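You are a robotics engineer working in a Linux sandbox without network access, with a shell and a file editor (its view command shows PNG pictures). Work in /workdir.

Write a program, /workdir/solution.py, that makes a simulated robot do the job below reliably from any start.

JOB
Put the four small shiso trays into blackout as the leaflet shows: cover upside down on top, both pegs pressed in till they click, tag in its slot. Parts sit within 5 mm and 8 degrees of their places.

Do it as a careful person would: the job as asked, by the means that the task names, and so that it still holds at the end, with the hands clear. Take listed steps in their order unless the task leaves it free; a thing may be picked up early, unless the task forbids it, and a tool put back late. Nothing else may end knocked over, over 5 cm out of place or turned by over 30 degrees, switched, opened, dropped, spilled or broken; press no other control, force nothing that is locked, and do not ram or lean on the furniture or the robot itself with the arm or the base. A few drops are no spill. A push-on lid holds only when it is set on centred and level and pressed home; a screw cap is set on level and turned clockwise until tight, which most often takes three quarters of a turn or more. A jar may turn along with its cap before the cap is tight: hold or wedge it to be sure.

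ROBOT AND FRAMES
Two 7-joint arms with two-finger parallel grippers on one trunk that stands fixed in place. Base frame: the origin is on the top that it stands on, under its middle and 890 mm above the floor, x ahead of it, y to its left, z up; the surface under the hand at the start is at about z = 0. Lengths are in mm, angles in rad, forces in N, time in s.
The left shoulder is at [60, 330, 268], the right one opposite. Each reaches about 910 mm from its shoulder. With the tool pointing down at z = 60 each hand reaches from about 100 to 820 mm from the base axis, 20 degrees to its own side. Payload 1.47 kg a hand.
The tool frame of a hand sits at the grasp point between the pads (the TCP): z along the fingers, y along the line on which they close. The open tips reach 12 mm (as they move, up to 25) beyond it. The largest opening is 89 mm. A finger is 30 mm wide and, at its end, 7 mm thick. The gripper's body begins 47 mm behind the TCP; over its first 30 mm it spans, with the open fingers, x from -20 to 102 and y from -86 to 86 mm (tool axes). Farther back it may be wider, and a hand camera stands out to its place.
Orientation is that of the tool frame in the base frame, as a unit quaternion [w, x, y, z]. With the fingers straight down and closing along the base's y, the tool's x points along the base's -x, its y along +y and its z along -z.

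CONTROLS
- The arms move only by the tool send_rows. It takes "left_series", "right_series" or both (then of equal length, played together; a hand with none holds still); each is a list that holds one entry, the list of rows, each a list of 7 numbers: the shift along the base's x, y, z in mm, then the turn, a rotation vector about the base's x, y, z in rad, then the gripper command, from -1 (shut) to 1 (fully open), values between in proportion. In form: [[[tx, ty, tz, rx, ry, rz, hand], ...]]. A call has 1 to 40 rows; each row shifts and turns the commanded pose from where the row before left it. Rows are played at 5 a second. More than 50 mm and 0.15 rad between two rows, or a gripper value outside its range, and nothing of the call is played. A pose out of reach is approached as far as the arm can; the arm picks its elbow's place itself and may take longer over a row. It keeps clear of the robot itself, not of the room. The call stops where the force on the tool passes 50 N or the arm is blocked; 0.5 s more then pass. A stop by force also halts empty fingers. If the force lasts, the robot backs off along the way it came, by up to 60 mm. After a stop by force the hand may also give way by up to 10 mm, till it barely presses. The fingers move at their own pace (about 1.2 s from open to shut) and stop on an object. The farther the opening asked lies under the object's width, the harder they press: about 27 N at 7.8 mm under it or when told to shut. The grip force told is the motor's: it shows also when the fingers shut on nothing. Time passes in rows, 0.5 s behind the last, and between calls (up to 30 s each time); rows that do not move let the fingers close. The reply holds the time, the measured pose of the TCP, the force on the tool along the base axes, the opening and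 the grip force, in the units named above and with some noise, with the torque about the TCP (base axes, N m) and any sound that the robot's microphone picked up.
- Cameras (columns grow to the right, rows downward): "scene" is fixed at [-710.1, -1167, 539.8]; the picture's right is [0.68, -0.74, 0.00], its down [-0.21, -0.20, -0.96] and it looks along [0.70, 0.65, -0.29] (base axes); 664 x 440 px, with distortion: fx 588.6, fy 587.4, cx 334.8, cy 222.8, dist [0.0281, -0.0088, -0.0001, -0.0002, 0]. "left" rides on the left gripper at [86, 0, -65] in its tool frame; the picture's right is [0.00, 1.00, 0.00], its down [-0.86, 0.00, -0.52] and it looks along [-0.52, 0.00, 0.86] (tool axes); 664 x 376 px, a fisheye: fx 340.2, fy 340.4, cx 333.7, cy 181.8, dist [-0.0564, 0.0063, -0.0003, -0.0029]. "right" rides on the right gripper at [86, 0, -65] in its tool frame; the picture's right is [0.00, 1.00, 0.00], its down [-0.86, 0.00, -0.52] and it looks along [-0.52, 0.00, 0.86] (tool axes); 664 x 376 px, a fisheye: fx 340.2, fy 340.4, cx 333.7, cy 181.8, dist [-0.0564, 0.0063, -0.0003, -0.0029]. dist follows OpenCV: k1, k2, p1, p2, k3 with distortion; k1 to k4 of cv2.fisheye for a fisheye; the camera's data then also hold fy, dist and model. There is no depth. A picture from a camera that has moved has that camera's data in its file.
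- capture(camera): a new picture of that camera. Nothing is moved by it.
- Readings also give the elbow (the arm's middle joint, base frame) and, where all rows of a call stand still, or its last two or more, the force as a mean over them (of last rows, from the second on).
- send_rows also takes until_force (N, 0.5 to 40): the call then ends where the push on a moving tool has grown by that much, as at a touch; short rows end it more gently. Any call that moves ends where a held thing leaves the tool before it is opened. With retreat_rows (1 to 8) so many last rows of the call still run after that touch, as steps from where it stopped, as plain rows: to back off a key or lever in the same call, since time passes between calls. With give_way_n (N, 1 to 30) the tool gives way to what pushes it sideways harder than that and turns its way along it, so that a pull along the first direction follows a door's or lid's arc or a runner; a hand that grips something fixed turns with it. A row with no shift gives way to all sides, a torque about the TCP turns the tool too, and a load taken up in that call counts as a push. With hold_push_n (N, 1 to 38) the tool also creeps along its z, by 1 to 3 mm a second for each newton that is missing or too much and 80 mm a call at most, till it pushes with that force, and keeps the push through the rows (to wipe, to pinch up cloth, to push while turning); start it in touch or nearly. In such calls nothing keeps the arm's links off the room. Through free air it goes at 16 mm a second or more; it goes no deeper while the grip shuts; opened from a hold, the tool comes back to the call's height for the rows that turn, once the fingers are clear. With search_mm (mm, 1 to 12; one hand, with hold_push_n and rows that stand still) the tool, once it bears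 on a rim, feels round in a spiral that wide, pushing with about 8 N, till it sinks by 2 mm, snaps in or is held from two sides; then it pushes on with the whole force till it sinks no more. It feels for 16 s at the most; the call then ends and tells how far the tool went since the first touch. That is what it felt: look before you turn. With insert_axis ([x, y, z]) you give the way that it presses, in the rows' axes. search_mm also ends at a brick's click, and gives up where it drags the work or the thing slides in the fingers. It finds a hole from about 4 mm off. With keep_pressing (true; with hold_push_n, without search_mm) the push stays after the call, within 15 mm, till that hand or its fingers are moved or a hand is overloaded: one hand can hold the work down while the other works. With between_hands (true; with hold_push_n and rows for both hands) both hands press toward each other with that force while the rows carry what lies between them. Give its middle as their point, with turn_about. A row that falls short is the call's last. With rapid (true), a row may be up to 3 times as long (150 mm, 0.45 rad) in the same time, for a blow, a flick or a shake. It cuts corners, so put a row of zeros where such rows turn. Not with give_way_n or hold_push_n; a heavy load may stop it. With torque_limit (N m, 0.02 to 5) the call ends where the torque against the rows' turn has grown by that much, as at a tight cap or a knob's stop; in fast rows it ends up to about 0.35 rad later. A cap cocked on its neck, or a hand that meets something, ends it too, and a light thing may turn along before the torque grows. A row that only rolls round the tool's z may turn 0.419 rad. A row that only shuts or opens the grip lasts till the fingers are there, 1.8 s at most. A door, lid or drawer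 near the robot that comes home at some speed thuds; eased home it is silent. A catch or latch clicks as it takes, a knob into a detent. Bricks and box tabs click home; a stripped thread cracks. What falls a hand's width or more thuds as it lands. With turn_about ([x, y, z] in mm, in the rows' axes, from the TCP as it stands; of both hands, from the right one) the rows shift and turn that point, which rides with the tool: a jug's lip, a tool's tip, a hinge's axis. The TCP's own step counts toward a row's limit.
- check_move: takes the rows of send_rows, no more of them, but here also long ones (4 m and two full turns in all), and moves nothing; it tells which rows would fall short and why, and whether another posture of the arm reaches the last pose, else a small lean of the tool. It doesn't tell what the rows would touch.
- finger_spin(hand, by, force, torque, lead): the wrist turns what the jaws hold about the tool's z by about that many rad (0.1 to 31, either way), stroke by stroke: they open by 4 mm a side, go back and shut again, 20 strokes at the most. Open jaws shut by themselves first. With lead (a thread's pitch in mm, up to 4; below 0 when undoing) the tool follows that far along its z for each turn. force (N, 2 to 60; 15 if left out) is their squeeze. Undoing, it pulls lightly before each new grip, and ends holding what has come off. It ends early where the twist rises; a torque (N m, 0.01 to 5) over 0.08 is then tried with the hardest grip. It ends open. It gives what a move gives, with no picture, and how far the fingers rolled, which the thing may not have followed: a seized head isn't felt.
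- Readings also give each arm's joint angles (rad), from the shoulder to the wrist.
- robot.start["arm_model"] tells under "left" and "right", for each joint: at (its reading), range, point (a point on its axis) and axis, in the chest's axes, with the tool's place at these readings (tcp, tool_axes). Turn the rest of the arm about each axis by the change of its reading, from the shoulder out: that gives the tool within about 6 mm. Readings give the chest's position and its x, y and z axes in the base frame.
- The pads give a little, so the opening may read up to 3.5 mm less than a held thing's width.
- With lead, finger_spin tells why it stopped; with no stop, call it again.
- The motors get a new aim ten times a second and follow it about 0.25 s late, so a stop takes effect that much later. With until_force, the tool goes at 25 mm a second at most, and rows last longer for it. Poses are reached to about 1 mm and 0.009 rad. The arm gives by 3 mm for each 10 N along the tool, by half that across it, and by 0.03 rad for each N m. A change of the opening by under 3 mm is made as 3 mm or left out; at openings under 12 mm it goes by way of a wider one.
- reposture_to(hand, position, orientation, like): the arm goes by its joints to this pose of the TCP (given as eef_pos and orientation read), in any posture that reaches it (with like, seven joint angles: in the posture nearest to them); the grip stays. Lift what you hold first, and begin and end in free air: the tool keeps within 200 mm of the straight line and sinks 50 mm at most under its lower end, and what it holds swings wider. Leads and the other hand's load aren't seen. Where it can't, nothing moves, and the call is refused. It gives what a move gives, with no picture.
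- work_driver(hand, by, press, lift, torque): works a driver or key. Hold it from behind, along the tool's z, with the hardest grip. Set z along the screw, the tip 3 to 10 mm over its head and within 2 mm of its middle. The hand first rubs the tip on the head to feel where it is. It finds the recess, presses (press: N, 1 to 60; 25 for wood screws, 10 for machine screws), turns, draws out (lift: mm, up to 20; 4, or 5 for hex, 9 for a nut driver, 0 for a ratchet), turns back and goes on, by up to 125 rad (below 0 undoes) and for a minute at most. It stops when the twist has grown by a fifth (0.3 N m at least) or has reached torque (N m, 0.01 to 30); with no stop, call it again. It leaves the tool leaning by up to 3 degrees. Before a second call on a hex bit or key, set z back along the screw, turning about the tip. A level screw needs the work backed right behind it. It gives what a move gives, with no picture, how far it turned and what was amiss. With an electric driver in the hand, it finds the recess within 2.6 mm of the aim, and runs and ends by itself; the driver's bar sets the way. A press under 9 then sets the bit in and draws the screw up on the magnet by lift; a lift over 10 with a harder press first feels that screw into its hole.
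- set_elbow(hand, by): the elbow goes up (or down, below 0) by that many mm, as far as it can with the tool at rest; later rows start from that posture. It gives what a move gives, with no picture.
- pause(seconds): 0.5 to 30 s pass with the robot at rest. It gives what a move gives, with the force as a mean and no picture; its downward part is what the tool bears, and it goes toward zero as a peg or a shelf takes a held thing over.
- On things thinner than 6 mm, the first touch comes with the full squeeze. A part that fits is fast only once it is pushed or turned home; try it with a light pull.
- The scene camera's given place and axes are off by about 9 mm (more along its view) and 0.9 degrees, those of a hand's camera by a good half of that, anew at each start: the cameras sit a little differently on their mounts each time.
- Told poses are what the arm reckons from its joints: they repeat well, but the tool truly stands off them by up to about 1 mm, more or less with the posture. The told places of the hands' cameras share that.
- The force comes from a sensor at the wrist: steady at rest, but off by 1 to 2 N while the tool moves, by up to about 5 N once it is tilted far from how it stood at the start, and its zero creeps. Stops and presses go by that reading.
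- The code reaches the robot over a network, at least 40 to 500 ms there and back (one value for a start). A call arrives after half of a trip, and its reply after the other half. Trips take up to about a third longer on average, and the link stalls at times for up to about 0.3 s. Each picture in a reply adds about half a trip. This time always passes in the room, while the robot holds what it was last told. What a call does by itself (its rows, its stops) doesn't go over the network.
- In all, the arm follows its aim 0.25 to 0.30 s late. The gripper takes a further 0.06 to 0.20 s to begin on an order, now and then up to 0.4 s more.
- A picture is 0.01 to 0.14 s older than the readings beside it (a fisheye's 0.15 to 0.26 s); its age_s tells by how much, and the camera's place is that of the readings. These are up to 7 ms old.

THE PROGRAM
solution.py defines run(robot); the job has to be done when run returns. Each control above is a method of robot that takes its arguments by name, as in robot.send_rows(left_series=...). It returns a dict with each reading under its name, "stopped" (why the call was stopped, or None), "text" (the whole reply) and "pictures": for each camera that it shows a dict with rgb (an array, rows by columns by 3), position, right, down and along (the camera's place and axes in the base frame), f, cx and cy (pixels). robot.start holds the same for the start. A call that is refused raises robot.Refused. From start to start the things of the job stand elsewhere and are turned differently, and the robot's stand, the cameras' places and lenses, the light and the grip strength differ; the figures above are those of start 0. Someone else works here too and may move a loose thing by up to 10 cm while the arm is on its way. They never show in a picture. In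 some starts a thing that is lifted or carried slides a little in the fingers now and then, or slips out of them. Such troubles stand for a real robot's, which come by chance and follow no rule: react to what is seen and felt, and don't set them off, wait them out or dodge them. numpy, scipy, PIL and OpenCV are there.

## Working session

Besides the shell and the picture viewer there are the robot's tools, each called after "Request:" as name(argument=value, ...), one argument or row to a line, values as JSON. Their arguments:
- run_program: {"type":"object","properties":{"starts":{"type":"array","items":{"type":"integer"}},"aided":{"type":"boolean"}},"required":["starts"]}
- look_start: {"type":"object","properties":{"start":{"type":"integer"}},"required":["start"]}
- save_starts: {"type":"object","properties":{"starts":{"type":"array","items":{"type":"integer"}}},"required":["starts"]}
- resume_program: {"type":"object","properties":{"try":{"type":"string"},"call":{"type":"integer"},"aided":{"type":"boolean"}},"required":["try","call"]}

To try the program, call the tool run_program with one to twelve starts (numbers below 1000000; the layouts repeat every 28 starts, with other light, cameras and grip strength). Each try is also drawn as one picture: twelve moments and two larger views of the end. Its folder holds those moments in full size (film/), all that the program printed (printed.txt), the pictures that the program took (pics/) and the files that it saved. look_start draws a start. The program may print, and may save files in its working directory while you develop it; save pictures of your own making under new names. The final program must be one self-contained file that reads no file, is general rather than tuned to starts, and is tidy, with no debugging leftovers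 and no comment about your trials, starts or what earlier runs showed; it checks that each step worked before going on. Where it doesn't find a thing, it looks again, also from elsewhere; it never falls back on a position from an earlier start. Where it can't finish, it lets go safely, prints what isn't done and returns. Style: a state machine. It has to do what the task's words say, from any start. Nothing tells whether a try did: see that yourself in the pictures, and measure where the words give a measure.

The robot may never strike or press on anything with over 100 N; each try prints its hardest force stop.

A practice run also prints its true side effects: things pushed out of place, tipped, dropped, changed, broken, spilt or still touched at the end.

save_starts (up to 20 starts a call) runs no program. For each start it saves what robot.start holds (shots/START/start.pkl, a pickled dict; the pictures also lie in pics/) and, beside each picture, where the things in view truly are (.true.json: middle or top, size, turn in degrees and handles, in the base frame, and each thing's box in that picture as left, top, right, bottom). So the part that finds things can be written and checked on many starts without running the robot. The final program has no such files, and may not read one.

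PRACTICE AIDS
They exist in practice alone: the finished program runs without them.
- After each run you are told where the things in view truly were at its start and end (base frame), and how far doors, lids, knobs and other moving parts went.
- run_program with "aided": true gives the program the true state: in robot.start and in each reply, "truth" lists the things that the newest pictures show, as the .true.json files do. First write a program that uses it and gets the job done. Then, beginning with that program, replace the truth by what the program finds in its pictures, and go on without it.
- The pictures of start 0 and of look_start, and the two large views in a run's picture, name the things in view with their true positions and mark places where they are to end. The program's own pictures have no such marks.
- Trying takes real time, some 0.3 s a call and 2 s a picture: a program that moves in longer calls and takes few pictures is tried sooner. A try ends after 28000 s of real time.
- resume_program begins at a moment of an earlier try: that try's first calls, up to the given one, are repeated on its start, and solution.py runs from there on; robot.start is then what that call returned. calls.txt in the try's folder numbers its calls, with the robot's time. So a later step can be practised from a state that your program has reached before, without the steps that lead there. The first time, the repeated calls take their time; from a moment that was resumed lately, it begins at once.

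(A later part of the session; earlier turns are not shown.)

```bash
cd /workdir && cat src/a_head.py; tail -40 runs/061_start131/log.txt; cat /tmp/d4.py; cat /tmp/d6.py
```

```text
"""Blackout set: four shiso trays into the watering tray, the cover upside down on top,
two pegs pressed home and the crop tag in its slot.

Lengths are in mm and angles in rad. A pose is a pair (position, rotation matrix) in the base frame.
"""
import collections
import functools
import itertools

import cv2
import numpy as np
from scipy.linalg import block_diag
from scipy.optimize import minimize
from scipy.spatial import ConvexHull
from scipy.spatial.transform import Rotation

DEG = np.pi / 180
X, Y, Z = np.eye(3)
DOWN = np.diag([-1.0, 1.0, -1.0])
SIDES = ("left", "right")


class Trouble(Exception):
    """A step did not work; the state machine decides how to go on."""


class Unreachable(Trouble):
    """No clear way was found for a move."""


class Slipped(Trouble):
    """A held thing left the fingers."""


class Moved(Trouble):
    """A thing is not where the plan expected it."""


# ---------------------------------------------------------------- geometry

def vec(*values):
    return np.array(values, float)


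def unit(v):
    return v / np.linalg.norm(v, axis=-1, keepdims=True)


def turn(rotvec):
    return Rotation.from_rotvec(rotvec).as_matrix()


def rotvec(matrix):
    return Rotation.from_matrix(matrix).as_rotvec()


def heading(angle):
    return vec(np.cos(angle), np.sin(angle), 0)


def bearing(v):
    return np.arctan2(v[1], v[0])


def wrap(angle, period=2 * np.pi):
    return (angle + period / 2) % period - period / 2


def tool_axes(along, closing):
    """Tool orientation whose fingers point `along` and close along `closing`."""
    z = unit(along)
    y = unit(closing - z * (closing @ z))
    return np.column_stack([np.cross(y, z), y, z])


def pointing_down(yaw):
    return turn(Z * yaw) @ DOWN


def compose(a, b):
    return a[0] + a[1] @ b[0], a[1] @ b[1]


def inverse(a):
    return -a[1].T @ a[0], a[1].T


def shifted(pose, offset):
    return pose[0] + offset, pose[1]


def backed(pose, distance):
    """A tool pose drawn back along the fingers."""
    return pose[0] - pose[1][:, 2] * distance, pose[1]


def at_height(pose, z):
    return vec(pose[0][0], pose[0][1], z), pose[1]


def level(position, yaw):
    return np.array(position, float), turn(Z * yaw)


def yaw_of(pose):
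    return bearing(pose[1][:, 0])


def between(a, b, fraction):
    return a[0] + (b[0] - a[0]) * fraction, turn(rotvec(b[1] @ a[1].T) * fraction) @ a[1]


def pieces(a, b, step, angle):
    """How many even steps lead from one pose to the other."""
    return int(np.ceil(max(1, np.linalg.norm(b[0] - a[0]) / step, np.linalg.norm(rotvec(b[1] @ a[1].T)) / angle)))


def apart(a, b):
    """How far two poses differ, with 0.01 rad counted as a millimetre."""
    return max(np.linalg.norm(a[0] - b[0]), 100 * np.linalg.norm(rotvec(a[1] @ b[1].T)))


class Box:
    """An obstacle: a box with rounded edges."""

    def __init__(self, centre, size, radius=0.0, axes=np.eye(3)):
        self.centre, self.size, self.radius, self.axes = vec(*centre), vec(*size), radius, axes
        self.half = np.maximum(self.size / 2 - radius, 0)

    def placed(self, pose):
        return Box(pose[0] + pose[1] @ self.centre, self.size, self.radius, pose[1] @ self.axes)

    def distance(self, points):
        d = np.abs((points - self.centre) @ self.axes) - self.half
        return np.linalg.norm(np.maximum(d, 0), axis=-1) + np.minimum(d.max(-1), 0) - self.radius
== place_peg peg 1 693.2
      GLIDE left 0.88 0.0 0.02 [0.59, -0.73, -1.31, 1.7, -0.68, 1.58, -1.22] [0.59, -0.73, -1.31, 1.7, -0.68, 1.58, -1.22]
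      GLIDE right 0.99 0.25 0.03 [0.81, 0.49, 0.5, 1.47, 0.19, 1.03, -1.2] [0.88, 0.27, 0.29, 1.72, 0.24, 0.9, -0.96]
      GLIDE right 1.1 0.25 0.2 [0.88, 0.27, 0.29, 1.72, 0.24, 0.9, -0.96] [0.8, 0.04, 0.22, 1.97, 0.31, 0.78, -0.74]
   plan right 0.2 tilt 25 args [1.57, 0.0]
   see 49  cover [325.1, 222.0, 48.8] yaw 5 tilt 180 moved 0.2
place_peg: no way to take peg 1
== recover peg 1 698.9
      GLIDE left 0.91 0.0 0.02 [0.59, -0.73, -1.31, 1.7, -0.68, 1.58, -1.22] [0.59, -0.73, -1.31, 1.7, -0.68, 1.58, -1.22]
      GLIDE right 0.99 0.25 0.0 [0.8, 0.04, 0.22, 1.96, 0.31, 0.79, -0.74] [0.85, 0.26, 0.3, 1.71, 0.28, 0.92, -0.98]
      GLIDE right 1.1 0.25 0.02 [0.85, 0.26, 0.3, 1.71, 0.28, 0.92, -0.98] [0.9, 0.48, 0.39, 1.46, 0.24, 1.05, -1.23]
   plan right 0.3 tilt 25 args [2.36, 0.0]
   see 50  peg 1 [185.3, 331.3, 17.0] yaw 92 tilt 90 moved 0.1
== place_peg peg 1 734.4
      GLIDE left 0.84 0.0 0.02 [0.59, -0.73, -1.31, 1.7, -0.68, 1.58, -1.22] [0.59, -0.73, -1.31, 1.7, -0.68, 1.58, -1.22]
      GLIDE right 1.09 0.25 0.01 [0.9, 0.48, 0.39, 1.46, 0.25, 1.05, -1.23] [0.97, 0.26, 0.18, 1.71, 0.28, 0.92, -0.98]
      GLIDE right 1.8 0.25 0.15 [0.97, 0.26, 0.18, 1.71, 0.28, 0.92, -0.98] [0.91, 0.04, 0.11, 1.97, 0.31, 0.78, -0.74]
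   plan right 0.2 tilt 25 args [1.57, 0.0]
   see 51  cover [324.7, 221.9, 48.8] yaw 5 tilt 180 moved 0.3
place_peg: no way to take peg 1
== recover peg 1 741.6
      GLIDE left 0.8 0.0 0.02 [0.59, -0.73, -1.31, 1.7, -0.68, 1.58, -1.22] [0.59, -0.73, -1.31, 1.7, -0.68, 1.58, -1.22]
      GLIDE right 1.79 0.26 0.02 [0.91, 0.04, 0.11, 1.97, 0.31, 0.78, -0.74] [0.95, 0.26, 0.19, 1.71, 0.3, 0.92, -1.0]
      GLIDE right 1.1 0.26 0.03 [0.95, 0.26, 0.19, 1.71, 0.3, 0.92, -1.0] [0.97, 0.47, 0.29, 1.46, 0.3, 1.06, -1.26]
   plan right 0.3 tilt 25 args [2.36, 0.0]
   see 52  peg 1 [185.2, 331.5, 17.0] yaw 92 tilt 90 moved 0.1
== place_peg peg 1 779.9
      GLIDE left 0.79 0.0 0.02 [0.59, -0.73, -1.31, 1.7, -0.68, 1.58, -1.22] [0.59, -0.73, -1.31, 1.7, -0.68, 1.58, -1.22]
      GLIDE right 1.29 0.27 0.03 [0.97, 0.47, 0.29, 1.46, 0.3, 1.06, -1.26] [0.94, 0.25, 0.21, 1.72, 0.3, 0.91, -0.99]
      GLIDE right 1.9 0.25 0.08 [0.94, 0.25, 0.21, 1.72, 0.3, 0.91, -0.99] [0.88, 0.04, 0.14, 1.97, 0.32, 0.77, -0.74]
   plan right 0.2 tilt 25 args [1.57, 0.0]
   see 53  cover [324.9, 222.0, 48.8] yaw 5 tilt 180 moved 0.2
place_peg: no way to take peg 1
== recover peg 1 787.3
      GLIDE left 0.72 0.0 0.02 [0.59, -0.73, -1.31, 1.7, -0.68, 1.58, -1.22] [0.59, -0.73, -1.31, 1.7, -0.68, 1.58, -1.22]
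      GLIDE right 1.29 0.26 0.01 [0.88, 0.04, 0.14, 1.96, 0.31, 0.79, -0.74] [0.84, 0.27, 0.32, 1.71, 0.24, 0.92, -0.96]
      GLIDE right 1.1 0.25 0.01 [0.84, 0.27, 0.32, 1.71, 0.24, 0.92, -0.96] [0.82, 0.5, 0.5, 1.46, 0.18, 1.05, -1.19]
   plan right 0.3 tilt 25 args [2.36, 0.0]
   see 54  peg 1 [185.0, 331.4, 17.0] yaw 92 tilt 90 moved 0.2
Not done: peg 1, tag
exec(open('/tmp/d2.py').read().split("if __name__")[0])
import sys
run,n,name=sys.argv[1],int(sys.argv[2]),sys.argv[3]
c,v,e,arm=replay(run,n); s=e.scene
if name in PEGS and leans(s[name]): s[name]=spun(s[name],bearing(s[name][1][2]))
pose=s[name]
print(pose[0].round(),pose[1].round(2),'board',compose(inverse(s['board']),pose)[0].round(),'tray',compose(inverse(s['tray']),pose)[0].round())
P=Planner(e.link,s); t=time.time()
pk=P.pinches(name); print('pinches',len(pk),[round(p[0].cost,1) for p in pk],time.time()-t)
print(*decide(e,name))
exec(open('/tmp/d2.py').read().split("if __name__")[0])
import sys
run,n,name=sys.argv[1],int(sys.argv[2]),sys.argv[3]
c,v,e,arm=replay(run,n); s=e.scene; pose=s[name]; print(pose[0].round(1),pose[1].round(2))
ob=s.obstacles(name)
for grasps,w in peg_pinches(pose):
    hs=hand_spheres(w+PLAY['peg']); r=[[(b.distance(placed(hs,compose(pose,g))[:,:3])-hs[:,3]).min() for b in ob] for g,_ in grasps]
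    k=np.argmax(np.min(r,1)); print(round(w),len(grasps),np.round(np.min(r,1),0).max(),ob[np.argmin(r[k])].size)
```

```bash
cd /workdir && cat src/b_arm.py
```

```text
# ---------------------------------------------------------------- the robot

FULL_OPENING = 89.0
PARKED = vec(0.6, -0.75, -1.3, 1.7, -0.7, 1.6, -1.2)
STRIDES = vec(0.45, 0.45, 0.45, 0.45, 0.6, 0.6, 1.2)
SIDE_GIVE = 0.12
CAMERA_PLACE, CAMERA_SLANT = vec(86, 0, -65), 25 * DEG
CAMERA_AIM = vec(-np.sin(CAMERA_SLANT), 0, np.cos(CAMERA_SLANT))
NO_LOAD = np.zeros((0, 4))
ROBOT_STAND = [Box((0, 0, 40), (130, 130, 140), 30), Box((-45, 0, 70), (190, 80, 50)),
               Box((-100, 0, 440), (50, 50, 800), 25, turn(Y * -14 * DEG))]


def tip_length(opening):
    """How far the finger tips stand beyond the TCP."""
    return float(np.interp(opening, [0, 16, 30, 50, 70, 89], [24.6, 25.2, 25, 23, 19, 12.5]))


def hand_spheres(opening):
    """The gripper as rows of (x, y, z, radius) in the tool frame."""
    tip, gap = tip_length(opening), opening / 2
    knuckle = np.interp(opening, [0, 40, 89], [47, 62, 77]), np.interp(opening, [0, 40, 89], [-46, -50, -68])
    rows = []
    for s in (-1, 1):
        rows += [(x, s * (gap + 3.5), tip - z, 3.5) for x in np.linspace(-12, 12, 5) for z in (3.5, 9)]
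        rows += [(x, s * (gap + 6.5), tip - z, 6.5) for x in (-9, 0, 9) for z in (17, 27, 37)]
        rows += [(x, s * (gap + 12), tip - 48, 10) for x in (-7, 7)]
        rows += [(0, s * knuckle[0], knuckle[1], 11), (0, s * (knuckle[0] + gap + 14) / 2, (knuckle[1] + tip - 48) / 2, 10)]
        rows += [(0, s * 33, -68, 26), (0, s * 24, -100, 33), (0, s * 14, -130, 38)]
    rows += [(0, 0, -68, 26), (0, 0, -170, 42), (0, 42, -165, 15), (-42, 0, -92, 21), (-42, 0, -112, 21),
             (90, 0, -79, 23), (60, 0, -103, 13)]
    return np.array(rows, float)


HAND_COUNT = len(hand_spheres(0))


class Chain:
    """Kinematics of one arm; postures come as arrays of shape (n, 7)."""

    def __init__(self, start, side):
        model = start["arm_model"][side]
        chest = np.array(start["chest position"], float)
        self.at = np.array(model["at"])
        self.low, self.high = np.array(model["range"]).T
        self.points = np.array(model["point"]) + chest
        self.axes = unit(np.array(model["axis"]))
        self.tcp = np.array(model["tcp"]) + chest
        self.tool = Rotation.from_matrix(np.array(model["tool_axes"]).T).as_matrix()
        self.skew = np.array([np.cross(np.eye(3), a) for a in self.axes])
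        self.skew2 = self.skew @ self.skew
        self.base = self.points[0]

    def forward(self, q):
        """TCP, tool axes, joint axes and joint points."""
        n = len(q)
        rot, shift = np.tile(np.eye(3), (n, 1, 1)), np.zeros((n, 3))
        axes, points = np.empty((n, 7, 3)), np.empty((n, 7, 3))
        sin, ver = np.sin(q - self.at), 1 - np.cos(q - self.at)
        for i in range(7):
            axes[:, i], points[:, i] = rot @ self.axes[i], rot @ self.points[i] + shift
            rot = rot @ (np.eye(3) + sin[:, i, None, None] * self.skew[i] + ver[:, i, None, None] * self.skew2[i])
            shift = points[:, i] - rot @ self.points[i]
        return rot @ self.tcp + shift, rot @ self.tool, axes, points

    def pose(self, q):
        tcp, tool, _, _ = self.forward(q[None])
        return tcp[0], tool[0]

    def step(self, q, position, rotation, damping):
        """The smallest joint step toward a pose, and the error left before it."""
        tcp, tool, axes, points = self.forward(q)
        spin = Rotation.from_matrix(rotation @ tool.transpose(0, 2, 1)).as_rotvec()
        error = np.hstack([(position - tcp) / 300, spin])
        jt = np.concatenate([np.cross(axes, tcp[:, None] - points) / 300, axes], 2)
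        dq = (jt @ np.linalg.solve(jt.transpose(0, 2, 1) @ jt + damping * np.eye(6), error[..., None]))[..., 0]
        return dq / np.maximum(1, np.abs(dq).max(1) / 0.5)[:, None], np.linalg.norm(error, axis=1)

    def agility(self, q):
        """How far postures are from a singular one."""
        tcp, _, axes, points = self.forward(q)
        return np.linalg.svd(np.concatenate([np.cross(axes, tcp[:, None] - points) / 300, axes], 2), compute_uv=False)[:, -1]

    def solve(self, position, rotation, rng):
        """Postures for n poses, each from a random guess, and which of them reach their pose."""
        q = rng.uniform(self.low * 0.85, self.high * 0.85, (len(position), 7))
        q[:, 1] *= 0.6
        q[:, 2] *= 0.5
        q[:, 3] = rng.uniform(1.0, 2.8, len(q))
        for _ in range(36):
            dq, error = self.step(q, position, rotation, 1e-3)
            q = np.clip(q + dq, self.low + 0.14, self.high - 0.12)
        return q, error < 2e-3

    def track(self, q, positions, rotations):
        """Follows paths of shape (steps, n, ...) as the controller does; gives the postures and which paths hold."""
        trace, good = [q], np.ones(len(q), bool)
        for position, rotation in zip(positions, rotations):
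            for _ in range(3):
                dq, error = self.step(q, position, rotation, 1e-5)
                q = q + dq
            good &= (error < 6e-3) & (np.abs(q - trace[-1]).max(1) < 0.6)
            trace.append(q)
        return np.array(trace), good

    def slack(self, q):
        return np.minimum(q - self.low, self.high - q).min(-1)

    def spheres(self, q, in_hand):
        """Centres (n, m, 3) and radii of the arm: 4 for the column, 4 upper arm, 5 forearm, 2 wrist, then `in_hand`.

        A second pair gives the housings that stand out to the sides of shoulder, elbow and forearm."""
        tcp, tool, axes, p = self.forward(q)
        fore = unit(p[:, 4] - p[:, 3] - axes[:, 4] * ((p[:, 4] - p[:, 3]) * axes[:, 4]).sum(1, keepdims=True))
        crook = p[:, 3] + 60 * fore
        parts = [p[:, 0] - Z * h for h in (220, 150, 80, 0)]
        parts += [p[:, 1] + (p[:, 2] - p[:, 1]) * f for f in (0.25, 0.5, 0.75)] + [p[:, 3]]
        parts += [crook + (p[:, 4] - crook) * f for f in (0.2, 0.4, 0.6, 0.8, 1.0)]
        parts += [p[:, 6] - tool[:, :, 2] * h for h in (55, 100)]
        radii = [56, 52, 56, 72, 72, 62, 56, 72, 60, 48, 46, 54, 58, 48, 48]
        hand = tcp[:, None] + in_hand[:, :3] @ tool.transpose(0, 2, 1)
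        housings = [middle + axes[:, joint] * offset * s for s in (1, -1)
                    for middle, joint, offset in ((parts[3], 1, 68), ((parts[4] + parts[5]) / 2, 1, 62), (parts[7], 3, 45))]
        housings += [parts[k] - axes[:, 5] * self.axes[0, 2] * offset for k, offset in ((10, 35), (11, 60), (12, 50))]
        return ((np.concatenate([np.stack(parts, 1), hand], 1), np.r_[radii, in_hand[:, 3]]),
                (np.stack(housings, 1), vec(*[56] * 6, 34, 34, 48)))


def sphere_gap(a, radii_a, b, radii_b):
    """Least gap between two sets of spheres, for each posture."""
    square = (a * a).sum(-1)[..., :, None] + (b * b).sum(-1)[..., None, :] - 2 * a @ b.swapaxes(-1, -2)
    return (np.sqrt(np.maximum(square, 0)) - radii_a[:, None] - radii_b).min((-1, -2))


class Link:
    """The connection to the robot, with its newest readings."""

    def __init__(self, robot):
        self.robot, self.readings, self.sounds = robot, robot.start, []
        self.rng = np.random.default_rng(0)
        self.arms = {side: Arm(self, side) for side in SIDES}

    def call(self, name, **arguments):
        try:
            self.readings = getattr(self.robot, name)(**arguments)
        except self.robot.Refused as refusal:
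            raise Unreachable(str(refusal)) from None
        self.sounds += [line for line in self.readings["text"].splitlines() if line.startswith("heard")]
        stopped = self.readings["stopped"]
        if stopped and "left the tool" in stopped:
            raise Slipped(stopped)
        return stopped

    def heard(self, *words):
        return any(word in sound for word in words for sound in self.sounds)

    def rest(self, seconds=0.5):
        self.call("pause", seconds=seconds)


class Plan:
    """One way for an arm to follow a path: its postures on the way, and what that costs."""

    def __init__(self, arm, choice, path, opening, obstacles, postures, marks, cost):
        self.arm, self.choice, self.path, self.opening, self.obstacles = arm, choice, path, opening, obstacles
        self.postures, self.marks, self.cost = postures, marks, cost
        self.entry, self.exit = postures[0], postures[-1]
        self.retreat = path[-1][0] - path[-2][0] if len(path) > 1 else np.zeros(3)

    def carries(self, load, first, last, obstacles):
        """Whether a load (spheres in the tool frame) stays clear between two poses of the path."""
        postures = self.postures[self.marks[first]:self.marks[last] + 1]
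        return self.arm.clearance(postures, obstacles, np.vstack([hand_spheres(20), load]), self.arm.other.parked()).min() > 0

    def renewed(self):
        """The path for the things as they were last seen, if the arm can follow it from where it stands."""
        path = self.choice()
        change = max(apart(a, b) for a, b in zip(path, self.path))
        if change > 25 or change > 3 and not self.arm.plans([(None, path, 0)], self.obstacles, self.opening, start=self.arm.posture):
            raise Moved("the way has to be planned anew")
        return path


class Arm:
    """One arm: readings, collision-checked planning and moves."""

    def __init__(self, link, side):
        self.link, self.side = link, side
        self.chain = Chain(link.robot.start, side)
        self.asked = FULL_OPENING
        self.load = NO_LOAD

    def read(self, name):
        return np.array(self.link.readings[f"{self.side}_{name}"], float)

    @property
    def pose(self):
        return self.read("eef_pos"), Rotation.from_quat(np.roll(self.read("orientation"), -1)).as_matrix()

    @property
    def posture(self):
        return self.read("joint angles")

    @property
    def opening(self):
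        return float(self.read("gripper_width"))

    @property
    def force(self):
        return self.read("wrist_force")

    @property
    def other(self):
        return self.link.arms[SIDES[1 - SIDES.index(self.side)]]

    def shape(self):
        return np.vstack([hand_spheres(self.opening), self.load])

    def body(self, posture=None, shape=None):
        """The larger spheres of the arm, as it stands or in another posture."""
        posture, shape = self.posture if posture is None else posture, self.shape() if shape is None else shape
        ((centres,), radii), ((housings,), sizes) = self.chain.spheres(posture[None], shape[shape[:, 3] > 9])
        return np.vstack([centres, housings]), np.r_[radii[:3] + 10, radii[3:], sizes]

    def parked(self):
        return self.body(PARKED, hand_spheres(FULL_OPENING))

    def clearance(self, q, obstacles, shape, beside):
        """Room to spare for each posture, with the other arm's spheres `beside`; links are asked more room than fingers."""
        (centres, radii), (housings, sizes) = self.chain.spheres(q, shape)
        moving, padded = np.concatenate([centres[:, 4:], housings], 1), np.r_[radii[4:] + np.clip(radii[4:] - 10, 0, 30) * 0.4, sizes + 10]
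        room = (moving[..., 2] - padded).min(1) + 1.0
        for box in obstacles + ROBOT_STAND:
            room = np.minimum(room, (box.distance(moving) - padded).min(1))
        coarse = np.flatnonzero(radii > 9)
        ends = coarse[coarse >= 13]
        room = np.minimum(room, sphere_gap(centres[:, ends], radii[ends], centres[:, :8], radii[:8]) + 4)
        room = np.minimum(room, sphere_gap(centres[:, 10:13], radii[10:13], centres[:, :4], radii[:4]) + 10)
        margins = np.where(np.arange(len(shape)) < HAND_COUNT, 32, 10)
        room = np.minimum(room, sphere_gap(centres[:, 15:], radii[15:] + margins, centres[:, :3], radii[:3]))
        hand = coarse[coarse >= 15]
        room = np.minimum(room, sphere_gap(centres[:, hand], radii[hand], centres[:, 8:12], radii[8:12]) + 4)
        return np.minimum(room, sphere_gap(centres[:, coarse], radii[coarse], *beside) - 15)

    def plans(self, options, obstacles, opening, beside=None, guesses=12, start=None):
        """Ways to follow one of the options (choice, poses, penalty), cheapest first.

        All options have as many poses. With `start`, they begin in that posture."""
        if not options:
            return []
        beside = self.other.parked() if beside is None else beside
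        ways = [[np.array([o[1][k][j] for o in options]) for j in (0, 1)] for k in range(len(options[0][1]))]
        positions, rotations, marks = [ways[0][0]], [ways[0][1]], [0]
        for (p0, r0), (p1, r1) in zip(ways, ways[1:]):
            spin = rotvec(r1 @ r0.transpose(0, 2, 1))
            count = int(np.ceil(max(np.linalg.norm(p1 - p0, axis=1).max() / 45, np.linalg.norm(spin, axis=1).max() / 0.2, 1)))
            for f in np.arange(1, count + 1) / count:
                positions.append(p0 + (p1 - p0) * f)
                rotations.append(turn(spin * f) @ r0)
            marks.append(marks[-1] + count)
        positions, rotations = np.array(positions), np.array(rotations)
        reach = np.linalg.norm(positions - 247 * rotations[..., 2] - self.chain.base, axis=-1)
        index = np.flatnonzero((reach.max(0) < 730) & (reach.min(0) > 170))
        if not len(index):
            return []
        if start is None:
            index = np.repeat(index, guesses)
            q, solved = self.chain.solve(positions[0, index], rotations[0, index], self.link.rng)
            index, q = index[solved], q[solved]
        else:
            q = np.tile(start, (len(index), 1))
        if not len(index):
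            return []
        trace, good = self.chain.track(q, positions[1:, index], rotations[1:, index])
        ahead = trace if start is None else trace[1:]
        slack = self.chain.slack(ahead).min(0)
        good &= (slack > (0.07 if start is None else 0.02)) & (trace[..., 3].min(0) > 0.4)
        elbow = np.min([self.chain.forward(q)[3][:, 3, 2] for q in trace[::3]], 0)
        cost = (np.array([options[i][2] for i in index]) + 4 * np.maximum(0, 0.35 - slack) + np.maximum(0, 520 - elbow) / 150
                + 0.12 * np.linalg.norm(trace[0] - self.posture, axis=1) + 0.15 * np.abs(trace[..., 4]).max(0)
                + 0.15 * np.abs(trace[..., 2]).max(0) + 2 * np.maximum(0, 0.9 - trace[..., 3].min(0))
                + 0.3 * np.abs(np.diff(trace, axis=0)).max((0, 2), initial=0))
        keep, room, shape = np.flatnonzero(good), np.full(len(index), np.inf), hand_spheres(opening)
        for k in sorted(range(len(ahead)), key=lambda k: positions[k - len(ahead), :, 2].mean()):
            if len(keep):
                room[keep] = np.minimum(room[keep], self.clearance(ahead[k, keep], obstacles, shape, beside))
                keep = keep[room[keep] > 0]
        cost += np.maximum(0, 6 - room) / 6
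        if len(keep):
            cost[keep] += 25 * np.maximum(0, 0.14 - np.min([self.chain.agility(q[keep]) for q in trace[::2]], 0))
        return [Plan(self, *options[index[k]][:2], opening, obstacles, trace[:, k], marks, cost[k]) for k in keep[np.argsort(cost[keep])]]

    def route(self, here, goal, obstacles, shape, beside):
        """Postures that lead by straight joint moves to the goal, clear of the obstacles, or None."""
        least = min(12.0, *(self.clearance(np.array([here, goal]), obstacles, shape, beside) - 3))

        def free(a, b):
            steps = np.linspace(a, b, 3 + int(np.abs(b - a).max() / 0.05))[1:-1]
            return self.clearance(steps, obstacles, shape, beside).min() > least

        if free(here, goal):
            return [goal]
        rng = self.link.rng
        for spread in (0.3, 0.6, 1.0):
            vias = here + (goal - here) * rng.uniform(0.1, 0.9, (80, 1)) + rng.normal(0, spread, (80, 7))
            vias = np.clip(vias, self.chain.low + 0.15, self.chain.high - 0.15)
            vias = vias[(self.clearance(vias, obstacles, shape, beside) > 25) & (self.chain.forward(vias)[0][:, 2] < 700)]
            length = np.linalg.norm(vias - here, axis=1) + np.linalg.norm(vias - goal, axis=1)
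            for via in vias[np.argsort(length)[:25]]:
                if free(here, via) and free(via, goal):
                    return [via, goal]
        return None

    def reposture(self, goal, obstacles):
        """Goes to a posture by the joints, in pieces short enough to keep to the checked route."""
        if np.abs(goal - self.posture).max() < 0.02:
            return
        stations = self.route(self.posture, goal, obstacles, self.shape(), self.other.body())
        if stations is None:
            raise Unreachable(f"no free route for the {self.side} arm")
        for station in stations:
            here = self.posture
            postures = np.linspace(here, station, 2 + int((np.abs(station - here) / STRIDES).max()))
            for a, b in zip(postures, postures[1:]):
                self.glide(a, b)

    def glide(self, a, b):
        """One move by the joints, or two shorter ones where the robot refuses it."""
        position, rotation = self.chain.pose(b)
        orientation = np.roll(Rotation.from_matrix(rotation).as_quat(), 1)
        try:
            stopped = self.link.call("reposture_to", hand=self.side, position=position.tolist(),
                                     orientation=orientation.tolist(), like=b.tolist())
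        except Unreachable:
            if np.abs(b - a).max() < 0.12:
                raise
            self.glide(a, (a + b) / 2)
            self.glide((a + b) / 2, b)
        else:
            if stopped:
                raise Trouble(stopped)

    def row(self, a, b, count=1):
        """The row that, played `count` times, leads from one pose to the other."""
        return [*((b[0] - a[0]) / count).tolist(), *(rotvec(b[1] @ a[1].T) / count).tolist(), self.asked / FULL_OPENING * 2 - 1]

    def rows(self, poses, step, angle):
        rows = []
        for a, b in zip([self.pose, *poses], poses):
            count = pieces(a, b, step, angle)
            rows += [self.row(a, b, count)] * count
        return rows

    def still(self, count):
        return [[0.0] * 6 + [self.asked / FULL_OPENING * 2 - 1]] * count

    def miss(self, pose):
        return apart(self.pose, pose)

    def send(self, rows, **settings):
        """Plays rows; tells whether they ended early, which only a call with settings may."""
        for first in range(0, len(rows), 40):
            stopped = self.link.call("send_rows", **{f"{self.side}_series": [rows[first:first + 40]]}, **settings)
            if stopped and not settings:
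                raise Trouble(stopped)
            if stopped:
                return True
        return False

    def move(self, *poses, step=40.0, angle=0.14, within=4.0):
        """Follows the poses in straight lines, corrects the end once if need be, and checks that the tool arrived."""
        if len(poses) > 1 or self.miss(poses[0]) > 0.5:
            self.send(self.rows(poses, step, angle) + self.still(2))
        if within < self.miss(poses[-1]) < 25:
            self.send(self.rows(poses[-1:], step, angle) + self.still(2))
        if self.miss(poses[-1]) > 7:
            raise Unreachable(f"the {self.side} hand fell short of its aim")

    def feel(self, target, force, step=3.0):
        """Moves toward a pose till the push has grown by `force`; tells whether it touched."""
        return self.send(self.rows([target], step, 0.05) + self.still(1), until_force=force)

    def press(self, most):
        """Presses down step by step till a snap is heard or the force is reached, and eases off; tells whether it snapped.

        Each step takes back the sideways give of the loaded arm."""
        (start, _), zero, steps = self.pose, self.force, []
        self.link.sounds.clear()
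        while len(steps) < 12 and (self.force - zero)[2] < most and not self.link.heard("snap", "click"):
            aside = np.clip(start - self.pose[0] + (self.force - zero) * SIDE_GIVE, -2.5, 2.5)
            steps.append(vec(*aside[:2], -1.8))
            self.send([self.row((start, DOWN), (start + steps[-1], DOWN))] + self.still(2))
        self.send([self.row((start + sum(steps), DOWN), (start, DOWN), 2)] * 2 + self.still(2))
        return self.link.heard("snap", "click")

    def grip(self, opening):
        self.asked = float(np.clip(opening, 0, FULL_OPENING))
        self.send(self.still(3))
        return self.opening
```

```bash
cd /workdir && cat src/c_parts.py; grep -n "" runs/061_start131/log.txt | grep -v GLIDE | sed -n '1,400p' | grep -n -i -E "peg" | sed -n '1,40p' | cut -c1-170
```

```text
# ---------------------------------------------------------------- the parts
# Watering tray ("tray") and cover: origin in the middle of the rim plane, z out of the open side,
# ears along y; the tray's slot lies toward +x. Small tray ("pot"): origin under its middle.
# Peg: origin under the head, z toward the head's top. Tag: origin at the stem's end, x across the plate.

BOARD_TOP = 8.0
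TRAY_DEPTH, EAR_END, EAR_WIDTH, EAR_THICK, HOLE, SLOT = 40.0, 147.0, 25.5, 6.0, 134.0, 131.0
SEATS = {"orange": (1, -1), "blue": (1, 1), "purple": (-1, -1), "pink": (-1, 1)}
SEAT_OFFSET, SEAT_DEPTH = 54.8, 34.0
PEGS = ("peg 1", "peg 2")
PARTS = ("tray", *SEATS, "cover", *PEGS, "tag")
PIVOT, EAR_REACH = vec(0, HOLE, -EAR_THICK / 2), 8.0
KNOB_WIDTH, HEAD_WIDTH, HEAD_LENGTH, SHANK_LENGTH, PEG_PROUD = 18.0, 18.0, 18.0, 18.0, 8.0
TAG_WIDTH, TAG_THICK, STEM_WIDTH, STEM_LENGTH, PLATE_MIDDLE = 46.0, 3.0, 9.5, 22.5, vec(1.5, 0, 36)
TURNED_OVER, LYING = (np.zeros(3), np.diag([-1.0, 1.0, -1.0])), np.column_stack([Z, -Y, X])
HEAD_MIDDLE = Z * HEAD_LENGTH / 2
TAG_CORNERS = [vec(0, y, z) for y in (-23, 0, 23) for z in (STEM_LENGTH, 50)] + [Z * 0]

COVER_SPHERES = np.array([(x, y, -20, 22) for x in np.linspace(-98, 98, 6) for y in np.linspace(-98, 98, 6)]
                         + [(0, HOLE, -3, 13), (0, -HOLE, -3, 13)])
POT_SPHERES = np.array([(x, y, 20, 20) for x in (-35, 0, 35) for y in (-35, 0, 35)], float)
PEG_SPHERES = np.array([(0, 0, -12, 6.0), (0, 0, 9, 9)])
TAG_SPHERES = np.array([(0, 0, 5, 5), (0, -14, 36, 10), (0, 14, 36, 10)], float)


def placed(spheres, pose):
    return np.column_stack([spheres[:, :3] @ pose[1].T + pose[0], spheres[:, 3]])


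def spun(pose, angle):
    """The pose turned about its own z."""
    return pose[0], pose[1] @ turn(Z * angle)


def fingers_at(tip, along, closing, width):
    """The tool pose that has the finger tips at a point when they are `width` apart."""
    return tip - along * tip_length(width), tool_axes(along, closing)


def ear_grasp(angle, sign, reach=EAR_REACH, offset=6.0):
    """Across the round ear at +y; set off the middle of the pads, it lets the cover turn from 35 to -90 degrees.

    At 0 the fingers point along the ear; at positive angles the wrist is on the open side."""
    along, across = -Y * np.cos(angle) - Z * np.sin(angle), Z * np.cos(angle) - Y * np.sin(angle)
    return fingers_at(PIVOT + along * reach + across * offset, along, X * sign, EAR_WIDTH)


def knob_grasp(tilt, sign):
    along = -Z * np.cos(tilt) - X * np.sin(tilt)
    return fingers_at(Z * 56 + along * (8 - 10 * np.sin(tilt)), along, Y * sign, KNOB_WIDTH)


def corner_grasp(corner, tilt, closing, width):
    """Fingers that lean by `tilt` toward +x, with the lower corner of their ends at a point."""
    along, across = -Z * np.cos(tilt) - X * np.sin(tilt), X * np.cos(tilt) - Z * np.sin(tilt)
    return fingers_at(corner - across * 15, along, closing, width)


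def standing_peg_grasp(tilt, sign):
    return corner_grasp(vec(np.interp(tilt / DEG, [0, 45], [15, 5]), 0, 2.5), tilt, Y * sign, HEAD_WIDTH)


def lying_peg_grasp(tilt, sign):
    """Across the head of a peg whose x points up, with the fingers clear of the top under it."""
    return corner_grasp(vec(30 * np.cos(tilt) - 7.2, 0, np.interp(tilt / DEG, [32, 45], [10.5, 13]) - 30 * np.sin(tilt)), tilt, Y * sign, HEAD_WIDTH)


def peg_outline(angle):
    """How far a lying peg reaches either way along a level line at `angle` to its cross direction."""
    reach = np.array([(y, z) for y in (-9, 9) for z in (0, HEAD_LENGTH)] + [(0, -SHANK_LENGTH)]) @ vec(np.cos(angle), np.sin(angle))
    return reach.min(), reach.max()


def peg_pinch(angle, offset, tilt, sign, height):
    """Fingers that close on a lying peg along such a line; `offset` sets them off sideways from the middle of its head."""
    closing, side = Y * np.cos(angle) + Z * np.sin(angle), Z * np.cos(angle) - Y * np.sin(angle)
    middle = closing * np.mean(peg_outline(angle)) + side * (side @ HEAD_MIDDLE)
    ground = middle - X * HEAD_WIDTH / 2, np.column_stack([-side, closing, X])
    return compose(ground, corner_grasp(vec(15 - tilt / DEG / 3 + offset, 0, height), tilt, Y * sign, HEAD_WIDTH))


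def peg_lean(peg):
    """By how much a peg's point is raised from lying."""
    return -np.arcsin(np.clip(peg[1][2, 2], -1, 1))


def leaning(angle):
    """The turn about the middle of its head that raises the point of a lying peg."""
    return HEAD_MIDDLE - turn(-Y * angle) @ HEAD_MIDDLE, turn(-Y * angle)


def tips_on(point, tilt, spin):
    """Shut fingers that lean by `tilt` toward +x, turned about their length by `spin`, with their lowest edge at a point."""
    axes = turn(Y * tilt) @ pointing_down(spin)
    return point - axes @ vec(*np.sign(axes[2, :2].round(3)) * [-15, -7], tip_length(0)), axes


def standing_tag_grasp(tilt, sign):
    """On the upper half of the plate, which stands clear of the cover's skirt."""
    corner = vec(np.interp(tilt / DEG, [0, 20, 62], [15, 10, -5]), 0, 37.5)
    return compose(level([0, 0, 0], 90 * DEG), corner_grasp(corner, tilt, Y * sign, 3))


def lying_tag_grasp(tilt, sign, height=37, width=TAG_WIDTH):
    """Across a tag whose x points up, with the fingers leaning toward its upper end, or away from that if `tilt` is negative."""
    ground = spun((vec(-TAG_THICK / 2, 0, height), LYING), np.pi * (tilt < 0))
    return compose(ground, corner_grasp(vec(0 if tilt else 15, 0, 0.2), abs(tilt), Y * sign, width))


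def face_grasp(angle, sign):
    """On the faces of the tag's plate, from any side."""
    along = Y * np.cos(angle) + Z * np.sin(angle)
    return fingers_at(Z * PLATE_MIDDLE[2] - along * 5 * abs(along[1]), along, X * sign, TAG_THICK)


def raised(pivot, facing, angle, roll=0.0):
    """The cover held at `pivot`, turned by `angle` from open side up; half way its open side looks toward `facing`."""
    ear = -facing * np.cos(angle) + Z * np.sin(angle)
    normal = facing * np.sin(angle) + Z * np.cos(angle)
    axes = np.column_stack([np.cross(ear, normal), ear, normal]) @ turn(Y * roll)
    return pivot - axes @ PIVOT, axes


def stands(pose):
    return pose[1][2, 2] > 0.5


def leans(pose):
    return abs(pose[1][2, 2]) < np.cos(6 * DEG)


def lies(pose):
    """Whether a peg or the tag lies flat, which is with its x up."""
    return pose[1][2, 0] > 0.7


def plate(tag):
    return tag[0] + tag[1][:, 2] * PLATE_MIDDLE[2]


def tag_at(middle, axes):
    return middle - axes[:, 2] * PLATE_MIDDLE[2], axes


def kind(name):
    return "pot" if name in SEATS else name.split()[0]


LEAFLET_LEAN = turn(Y * 28.3 * DEG)
SHELL = [Box((0, 0, -6), (240, 240, 12), 3), Box((0, 0, -14), (215, 215, 28), 6), Box((0, 0, -20), (209, 209, 40), 6)]
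EARS = Box((0, 0, -3), (25, 292, 6))
BOARD = Box((0, 0, -4), (320, 920, 8))
SHELVES = [Box((620, y, 500), (500, 700, 1400)) for y in (-900, 900)]
BULK = {"unseen": [Box((450, 0, 130), (600, 2200, 300)), *[box.placed(level([320, 0, 0], 0)) for box in SHELVES]],
        "board": [BOARD, Box((-138, 285, 10), (24, 100, 22)), Box((-138, 400, 13), (20, 32, 26)), *SHELVES],
        "leaflet": [Box(LEAFLET_LEAN @ vec(52, 0, 155), (120, 440, 320), 0, LEAFLET_LEAN)],
        "bottle": [Box((0, 0, 100), (104, 104, 280), 40)],
        "tray": SHELL, "cover": SHELL,
        "pot": [Box((0, 0, 22), (107, 107, 44), 8), Box((0, 0, 50), (18, 18, 26), 4)],
        "peg": [Box((0, 0, 9), (18, 18, 18), 5), Box((0, 0, -9), (8, 8, 18), 3)],
        "tag": [Box((0, 0, 36), (4, 46, 28)), Box((0, 0, 11), (4, 10, 22))]}

SMALL, BALANCE, TOP_END = {"peg": HEAD_WIDTH, "tag": TAG_THICK}, {"peg": 6.5, "tag": 33.0}, {"peg": HEAD_LENGTH, "tag": 50.0}
FOOT = {"tray": TRAY_DEPTH, "cover": TRAY_DEPTH, "board": BOARD_TOP}
# Tops that things lie on: whose it is, its middle, its half sides and the kinds that it bears.
TOPS = [("board", (0, 0, 0), (160, 460), ("tray", "cover", "pot", *SMALL)), ("board", (-138, 285, 20.5), (12, 50), SMALL),
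        ("tray", (0, 0, -SEAT_DEPTH), (100, 100), ("pot",)), ("tray", (0, 0, 0), (100, 100), ("cover",)),
        ("cover", (0, 0, -TRAY_DEPTH), (103, 103), SMALL)]


class Scene(dict):
    """The pose of each thing as last seen, and where the parts belong."""

    def floor(self, name, point):
        """Height of the top on which a thing would lie at a point; parts count as lying on the board till that is found."""
        heights = [BOARD_TOP if "board" not in self and name in ("tray", "cover", *SEATS) else 0.0]
        for other, middle, half, bears in TOPS:
            if other in self and kind(name) in bears:
                top, axes = compose(self[other], level(middle, 0))
                heights += [top[2]] * bool((np.abs((point - top) @ axes)[:2] < half).all())
        return max(heights)

    def resting(self, name, pose):
        """The nearest pose in which a thing lies flat on the top under it, or a small one stands in its hole."""
        (position, axes), small = pose, kind(name) in SMALL
        if small and abs(axes[2, 2]) < 0.7:
            along = unit(axes[:, 2] * [1, 1, 0])
            floor = self.floor(name, position + along * BALANCE[kind(name)])
            if name == "tag" and abs(axes[2, 1]) > 0.7:
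                up = Z * np.sign(axes[2, 1])
                return at_height((position, np.column_stack([np.cross(up, along), up, along])), floor + TAG_WIDTH / 2)
            return at_height((position, np.column_stack([Z, np.cross(along, Z), along])), floor + SMALL[kind(name)] / 2)
        upright = level(position, yaw_of(pose))
        if axes[2, 2] < 0:
            return at_height((position, upright[1] @ np.diag([1.0, -1.0, -1.0])), self.floor(name, position) + TOP_END.get(kind(name), 0))
        if name == "tag":
            return self.socket(pose) or at_height(upright, self.floor(name, position))
        if not small:
            return at_height(upright, self.floor(name, position) + FOOT.get(name, 0))
        hole = min((place(end)[0] for place in (self.rack, self.hole) for end in (1, -1)), key=lambda hole: np.linalg.norm(hole - position))
        if hole[2] > 45:
            return level([*hole[:2], np.clip(position[2], hole[2], hole[2] + PEG_PROUD)], 0)
        return level([*position[:2], hole[2]], 0)

    def middle(self, name):
        """Where the weight of a peg or the tag acts."""
        return self[name][0] + self[name][1][:, 2] * BALANCE[kind(name)]

    def ledge(self, name):
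        """How high a corner of the lying tag is up on the edge of another top than that under its plate; 0 for a peg."""
        position, axes = self[name]
        corners = [position + axes @ corner for corner in TAG_CORNERS if name == "tag" and lies(self[name])]
        return max((self.floor(name, corner) - self.floor(name, self.middle(name)) for corner in corners), default=0)

    def seat(self, colour):
        return compose(self["tray"], level([*vec(*SEATS[colour]) * SEAT_OFFSET, -SEAT_DEPTH], 0))

    def lid(self):
        return compose(self["tray"], TURNED_OVER)

    def hole(self, end):
        """The pose of a peg that is home; its x points away from the tray."""
        return compose(self["tray"], level([0, end * HOLE, EAR_THICK], end * 90 * DEG))

    def rack(self, end):
        """The pose of a peg in one of the two holes of the board's peg rack."""
        return compose(self["board"], level([-138, 285 + 30 * end, 21], 0))

    def holder(self):
        """The pose of the tag in the board's holder."""
        return compose(self["board"], level([-138.3, 400, 4], 0))

    def slot(self):
        return compose(self["tray"], level([SLOT, 0, -STEM_LENGTH], 0))

    def socket(self, tag):
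        """The holder or the slot, if a tag with that pose stands in it."""
        return next((place for place in (self.holder(), self.slot()) if stands(tag) and np.linalg.norm(place[0] - tag[0]) < 15), None)

    def offset(self, name, place):
        """Where a part is in the frame of a place, and by how much it is tilted and turned against it."""
        position, axes = compose(inverse(place), self[name])
        return position, np.arccos(np.clip(axes[2, 2], -1, 1)), bearing(axes[:, 0])

    def seated(self, colour):
        position, tilt, twist = self.offset(colour, self.seat(colour))
        return np.abs(position).max() < 3.5 and tilt < 4 * DEG and abs(wrap(twist, 90 * DEG)) < 5 * DEG

    def cover_hole(self, end):
        """The top of the hole in that ear of the laid cover which is nearer to the tray's."""
        holes = [self["cover"][0] + self["cover"][1] @ vec(0, y, -EAR_THICK) for y in (HOLE, -HOLE)]
        return min(holes, key=lambda hole: np.linalg.norm(hole - self.hole(end)[0]))

    def misfit(self, end):
        """How far that hole of the cover lies beside the tray's."""
        return np.linalg.norm((self.cover_hole(end) - self.hole(end)[0])[:2])

    def covered(self, slack):
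        """Whether the cover lies upside down on the tray, with its holes on average within `slack` of the tray's."""
        position, tilt, _ = self.offset("cover", self.lid())
        return tilt < 6 * DEG and abs(position[2]) < 9 and self.misfit(1) + self.misfit(-1) < 2 * slack

    def peg_in(self, place):
        """The peg that stands in a hole, if there is one."""
        for name in filter(self.get, PEGS):
            position, tilt, _ = self.offset(name, place)
            if np.linalg.norm(position[:2]) < 10 and position[2] < 24 and tilt < 25 * DEG:
                return name
        return None

    def tagged(self):
        position, tilt, twist = self.offset("tag", self.slot())
        return np.abs(position).max() < 4 and tilt < 8 * DEG and abs(wrap(twist, np.pi)) < 8 * DEG

    def fittings(self):
        """The board's boxes without the board itself."""
        return [box.placed(self["board"]) for box in BULK["board"] if box is not BOARD]

    def obstacles(self, *without):
        """Boxes for all things but the named ones; "ears" names the ears of tray and cover."""
        ears = [] if "ears" in without else [EARS]
        return [box.placed(self[name]) for name in self if name not in without
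                for box in BULK[kind(name)] + (ears if name in ("tray", "cover") else [])]
27:95:   found 15 True 0.87 169 peg 1 [189.5, 391.6, 17.0] yaw -93 tilt 90
28:96:   found 15 True 0.84 130 peg 2 [182.7, 458.3, 29.0] yaw -3 tilt 0
93:186:== place_peg peg 1 391.1
96:190:== peg_to_tray peg 2 395.0
98:195:   see 34  peg 2 [183.2, 458.4, 29.0] yaw -3 tilt 0 moved 0.5
105:206:   see 35  peg 2 [333.8, 88.3, 127.5] yaw -150 tilt 1 moved 1.0
106:207:== seek peg 2 426.0 [330.96  82.4  102.62]
109:210:== seek peg 2 434.9 [334.07  83.05  96.57]
114:215:   see 36  peg 2 [336.5, 88.0, 61.8] yaw -151 tilt 0 moved 1.2
115:216:== press_peg peg 2 448.7
125:227:   see 37  peg 2 [336.2, 88.5, 53.9] yaw -90 tilt 0 moved 0.3
126:228:== place_peg peg 1 471.9
129:233:== peg_to_tray peg 1 480.3
131:240:   see 39  peg 1 [190.0, 392.1, 17.0] yaw -100 tilt 90 moved 0.7
134:243:peg_to_tray: the fingers missed peg 1, 0 mm apart
135:244:== recover peg 1 502.4
136:245:== find_again peg 1 505.6
138:253:   found 40 True 0.77 45 peg 1 [185.6, 331.6, 17.0] yaw 88 tilt 90
139:254:== place_peg peg 1 518.6
142:261:place_peg: no way to take peg 1
143:262:== recover peg 1 526.4
145:271:   see 42  peg 1 [184.9, 331.3, 17.0] yaw 93 tilt 90 moved 0.7
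146:272:== place_peg peg 1 570.1
149:277:place_peg: no way to take peg 1
150:278:== recover peg 1 574.6
152:283:   see 44  peg 1 [185.2, 331.4, 17.0] yaw 92 tilt 90 moved 0.3
153:284:== place_peg peg 1 611.5
156:289:place_peg: no way to take peg 1
157:290:== recover peg 1 615.0
159:294:   see 46  peg 1 [185.2, 331.3, 17.0] yaw 92 tilt 90 moved 0.1
160:295:== place_peg peg 1 650.6
163:301:place_peg: no way to take peg 1
164:302:== recover peg 1 656.3
166:307:   see 48  peg 1 [185.3, 331.2, 17.0] yaw 93 tilt 90 moved 0.0
167:308:== place_peg peg 1 693.2
170:314:place_peg: no way to take peg 1
171:315:== recover peg 1 698.9
173:320:   see 50  peg 1 [185.3, 331.3, 17.0] yaw 92 tilt 90 moved 0.1
174:321:== place_peg peg 1 734.4
177:327:place_peg: no way to take peg 1
```

```bash
cd /workdir && cat /tmp/d2.py; cat /tmp/d3.py; time python3 /tmp/d6.py 061_start131 42 "peg 1"
```

```text
exec(open('/workdir/tools/vis.py').read())
import time
def decide(e,name):
    j=Job.__new__(Job); j.link=e.link; j.scene=e.scene; j.planner=Planner(e.link,e.scene); j.fumbles=collections.Counter(); j.part=name
    j.done=set(PEGS)-{name}; j.examine=lambda *a,**k:None
    t=time.time()
    try:
        st=j.place_tag() if name=='tag' else j.place_peg()
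        w=j.ways[0]; p=w[0] if isinstance(w,tuple) else w
        return st.__name__,round(cost_of(w) if isinstance(w,tuple) else w.cost,1),p.arm.side,'open',p.opening,'tilt',round(np.arccos(min(1,-p.path[1][1][2,2]))/DEG),(((p.path[2][0]-p.path[1][0]).round(),round(p.choice.arguments[3]/DEG)) if st.__name__=='push_part' else ''),round(time.time()-t,1)
    except Unreachable: return 'NONE',round(time.time()-t,1)
if __name__=='__main__':
  for run,n,name in (('049_start96',73,'tag'),('049_start95',89,'peg 2'),('049_start100',50,'peg 2'),('049_start100',50,'peg 1'),('049_start98',86,'peg 1'),('049_start94',66,'tag'),('049_start99',64,'peg 1')):
    c,v,e,arm=replay(run,n)
    if name in PEGS and leans(e.scene[name]): e.scene[name]=spun(e.scene[name],bearing(e.scene[name][1][2]))
    print(run,name,*decide(e,name))
exec(open('/tmp/d2.py').read().split("if __name__")[0])
import sys
# coverage: random poses in scenes in which the cover is on
kind_=sys.argv[1]; rng=np.random.default_rng(int(sys.argv[2])); N=int(sys.argv[3])
runs=sorted(glob.glob('/workdir/runs/044_start*')+glob.glob('/workdir/runs/049_start*'))
def body(name,pose):
    if name=='tag': return np.array([[*(pose[0]+pose[1]@c),1] for c in TAG_CORNERS])
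    return placed(np.array([(0,0,9,8.9),(0,0,3,6),(0,0,15,6),(0,0,-14,4.)]),pose)
res=collections.Counter()
for it in range(N):
    run=os.path.basename(runs[rng.integers(len(runs))]); n=len(glob.glob(f'/workdir/runs/{run}/cap_*'))
    c,v,e,arm=replay(run,n); s=e.scene
    if not s.covered(10): continue
    name='tag' if kind_=='tag' else 'peg 1'
    s['peg 2']=s.hole(1); s['peg 1']=s.hole(-1); s['tag']=s.holder()
    a,b=(s.holder(),s.slot()) if name=='tag' else (s.rack(-1),s.hole(-1))
    while True:
        p=a[0]+(b[0]-a[0])*rng.uniform(0,1)+rng.normal(0,1,3)*(45 if name=='tag' else 70); u=rng.uniform()
        ax=turn(Z*rng.uniform(0,6.3))@(LYING if u<0.8 else turn(X*90*DEG) if name=='tag' else TURNED_OVER[1])
        pose=s.resting(name,(p,ax)); others=[b_ for b_ in s.obstacles(name)+ROBOT_STAND+[Box((60,y,100),(120,120,300),55) for y in (330,-330)] if not(name=='tag' and b_.size[2]==8)]
        # slide on till it touches something
        if room_for(body(name,pose),others)<-0.3: continue
        d=heading(rng.uniform(0,6.3))*2
        for k in range(int(rng.uniform(0,30))):
            q=s.resting(name,shifted(pose,d))
            if room_for(body(name,q),others)<-0.3 or abs(q[0][2]-pose[0][2])>1: break
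            pose=q
        break
    s[name]=pose; r=decide(e,name); res[r[0]]+=1
    print(run,'lies' if lies(pose) else 'odd',pose[0].round(),'board',compose(inverse(s['board']),pose)[0].round(),'tray',compose(inverse(s['tray']),pose)[0].round(),round(bearing(pose[1][:,2])/DEG),'room',round(room_for(body(name,pose),[b_ for b_ in others if b_.size[2]!=8])),*r,flush=True)
print(res)
[185.6 331.6  17. ] [[ 0.    1.    0.07]
 [ 0.   -0.07  1.  ]
 [ 1.    0.   -0.  ]]
18 10 0.0 [240. 240.  12.]
36 10 4.0 [320. 920.   8.]
18 16 -1.0 [240. 240.  12.]
36 16 4.0 [320. 920.   8.]
18 16 3.0 [240. 240.  12.]
36 16 4.0 [320. 920.   8.]
18 16 3.0 [240. 240.  12.]
36 16 4.0 [320. 920.   8.]
18 10 1.0 [240. 240.  12.]
36 10 7.0 [320. 920.   8.]
18 16 -1.0 [240. 240.  12.]
36 16 5.0 [240. 240.  12.]
18 16 1.0 [240. 240.  12.]
36 16 8.0 [240. 240.  12.]
18 16 3.0 [240. 240.  12.]
36 16 8.0 [320. 920.   8.]
23 10 2.0 [320. 920.   8.]
23 10 -9.0 [240. 240.  12.]
37 10 4.0 [320. 920.   8.]
37 10 -2.0 [240. 240.  12.]
30 10 3.0 [320. 920.   8.]
30 10 -15.0 [209. 209.  40.]
23 16 1.0 [240. 240.  12.]
23 16 -8.0 [240. 240.  12.]
37 16 4.0 [320. 920.   8.]
37 16 -4.0 [240. 240.  12.]
30 16 4.0 [320. 920.   8.]
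30 16 -13.0 [209. 209.  40.]
23 16 1.0 [240. 240.  12.]
23 16 -4.0 [240. 240.  12.]
37 16 4.0 [320. 920.   8.]
37 16 -0.0 [240. 240.  12.]
30 16 4.0 [320. 920.   8.]
30 16 -12.0 [240. 240.  12.]
23 16 2.0 [240. 240.  12.]
23 16 -2.0 [240. 240.  12.]
37 16 4.0 [320. 920.   8.]
37 16 4.0 [240. 240.  12.]
30 16 4.0 [320. 920.   8.]
30 16 -7.0 [240. 240.  12.]
36 10 10.0 [240. 240.  12.]
36 16 4.0 [240. 240.  12.]
36 16 5.0 [240. 240.  12.]
36 16 5.0 [240. 240.  12.]
real	0m1.176s
user	0m1.096s
sys	0m0.064s
```

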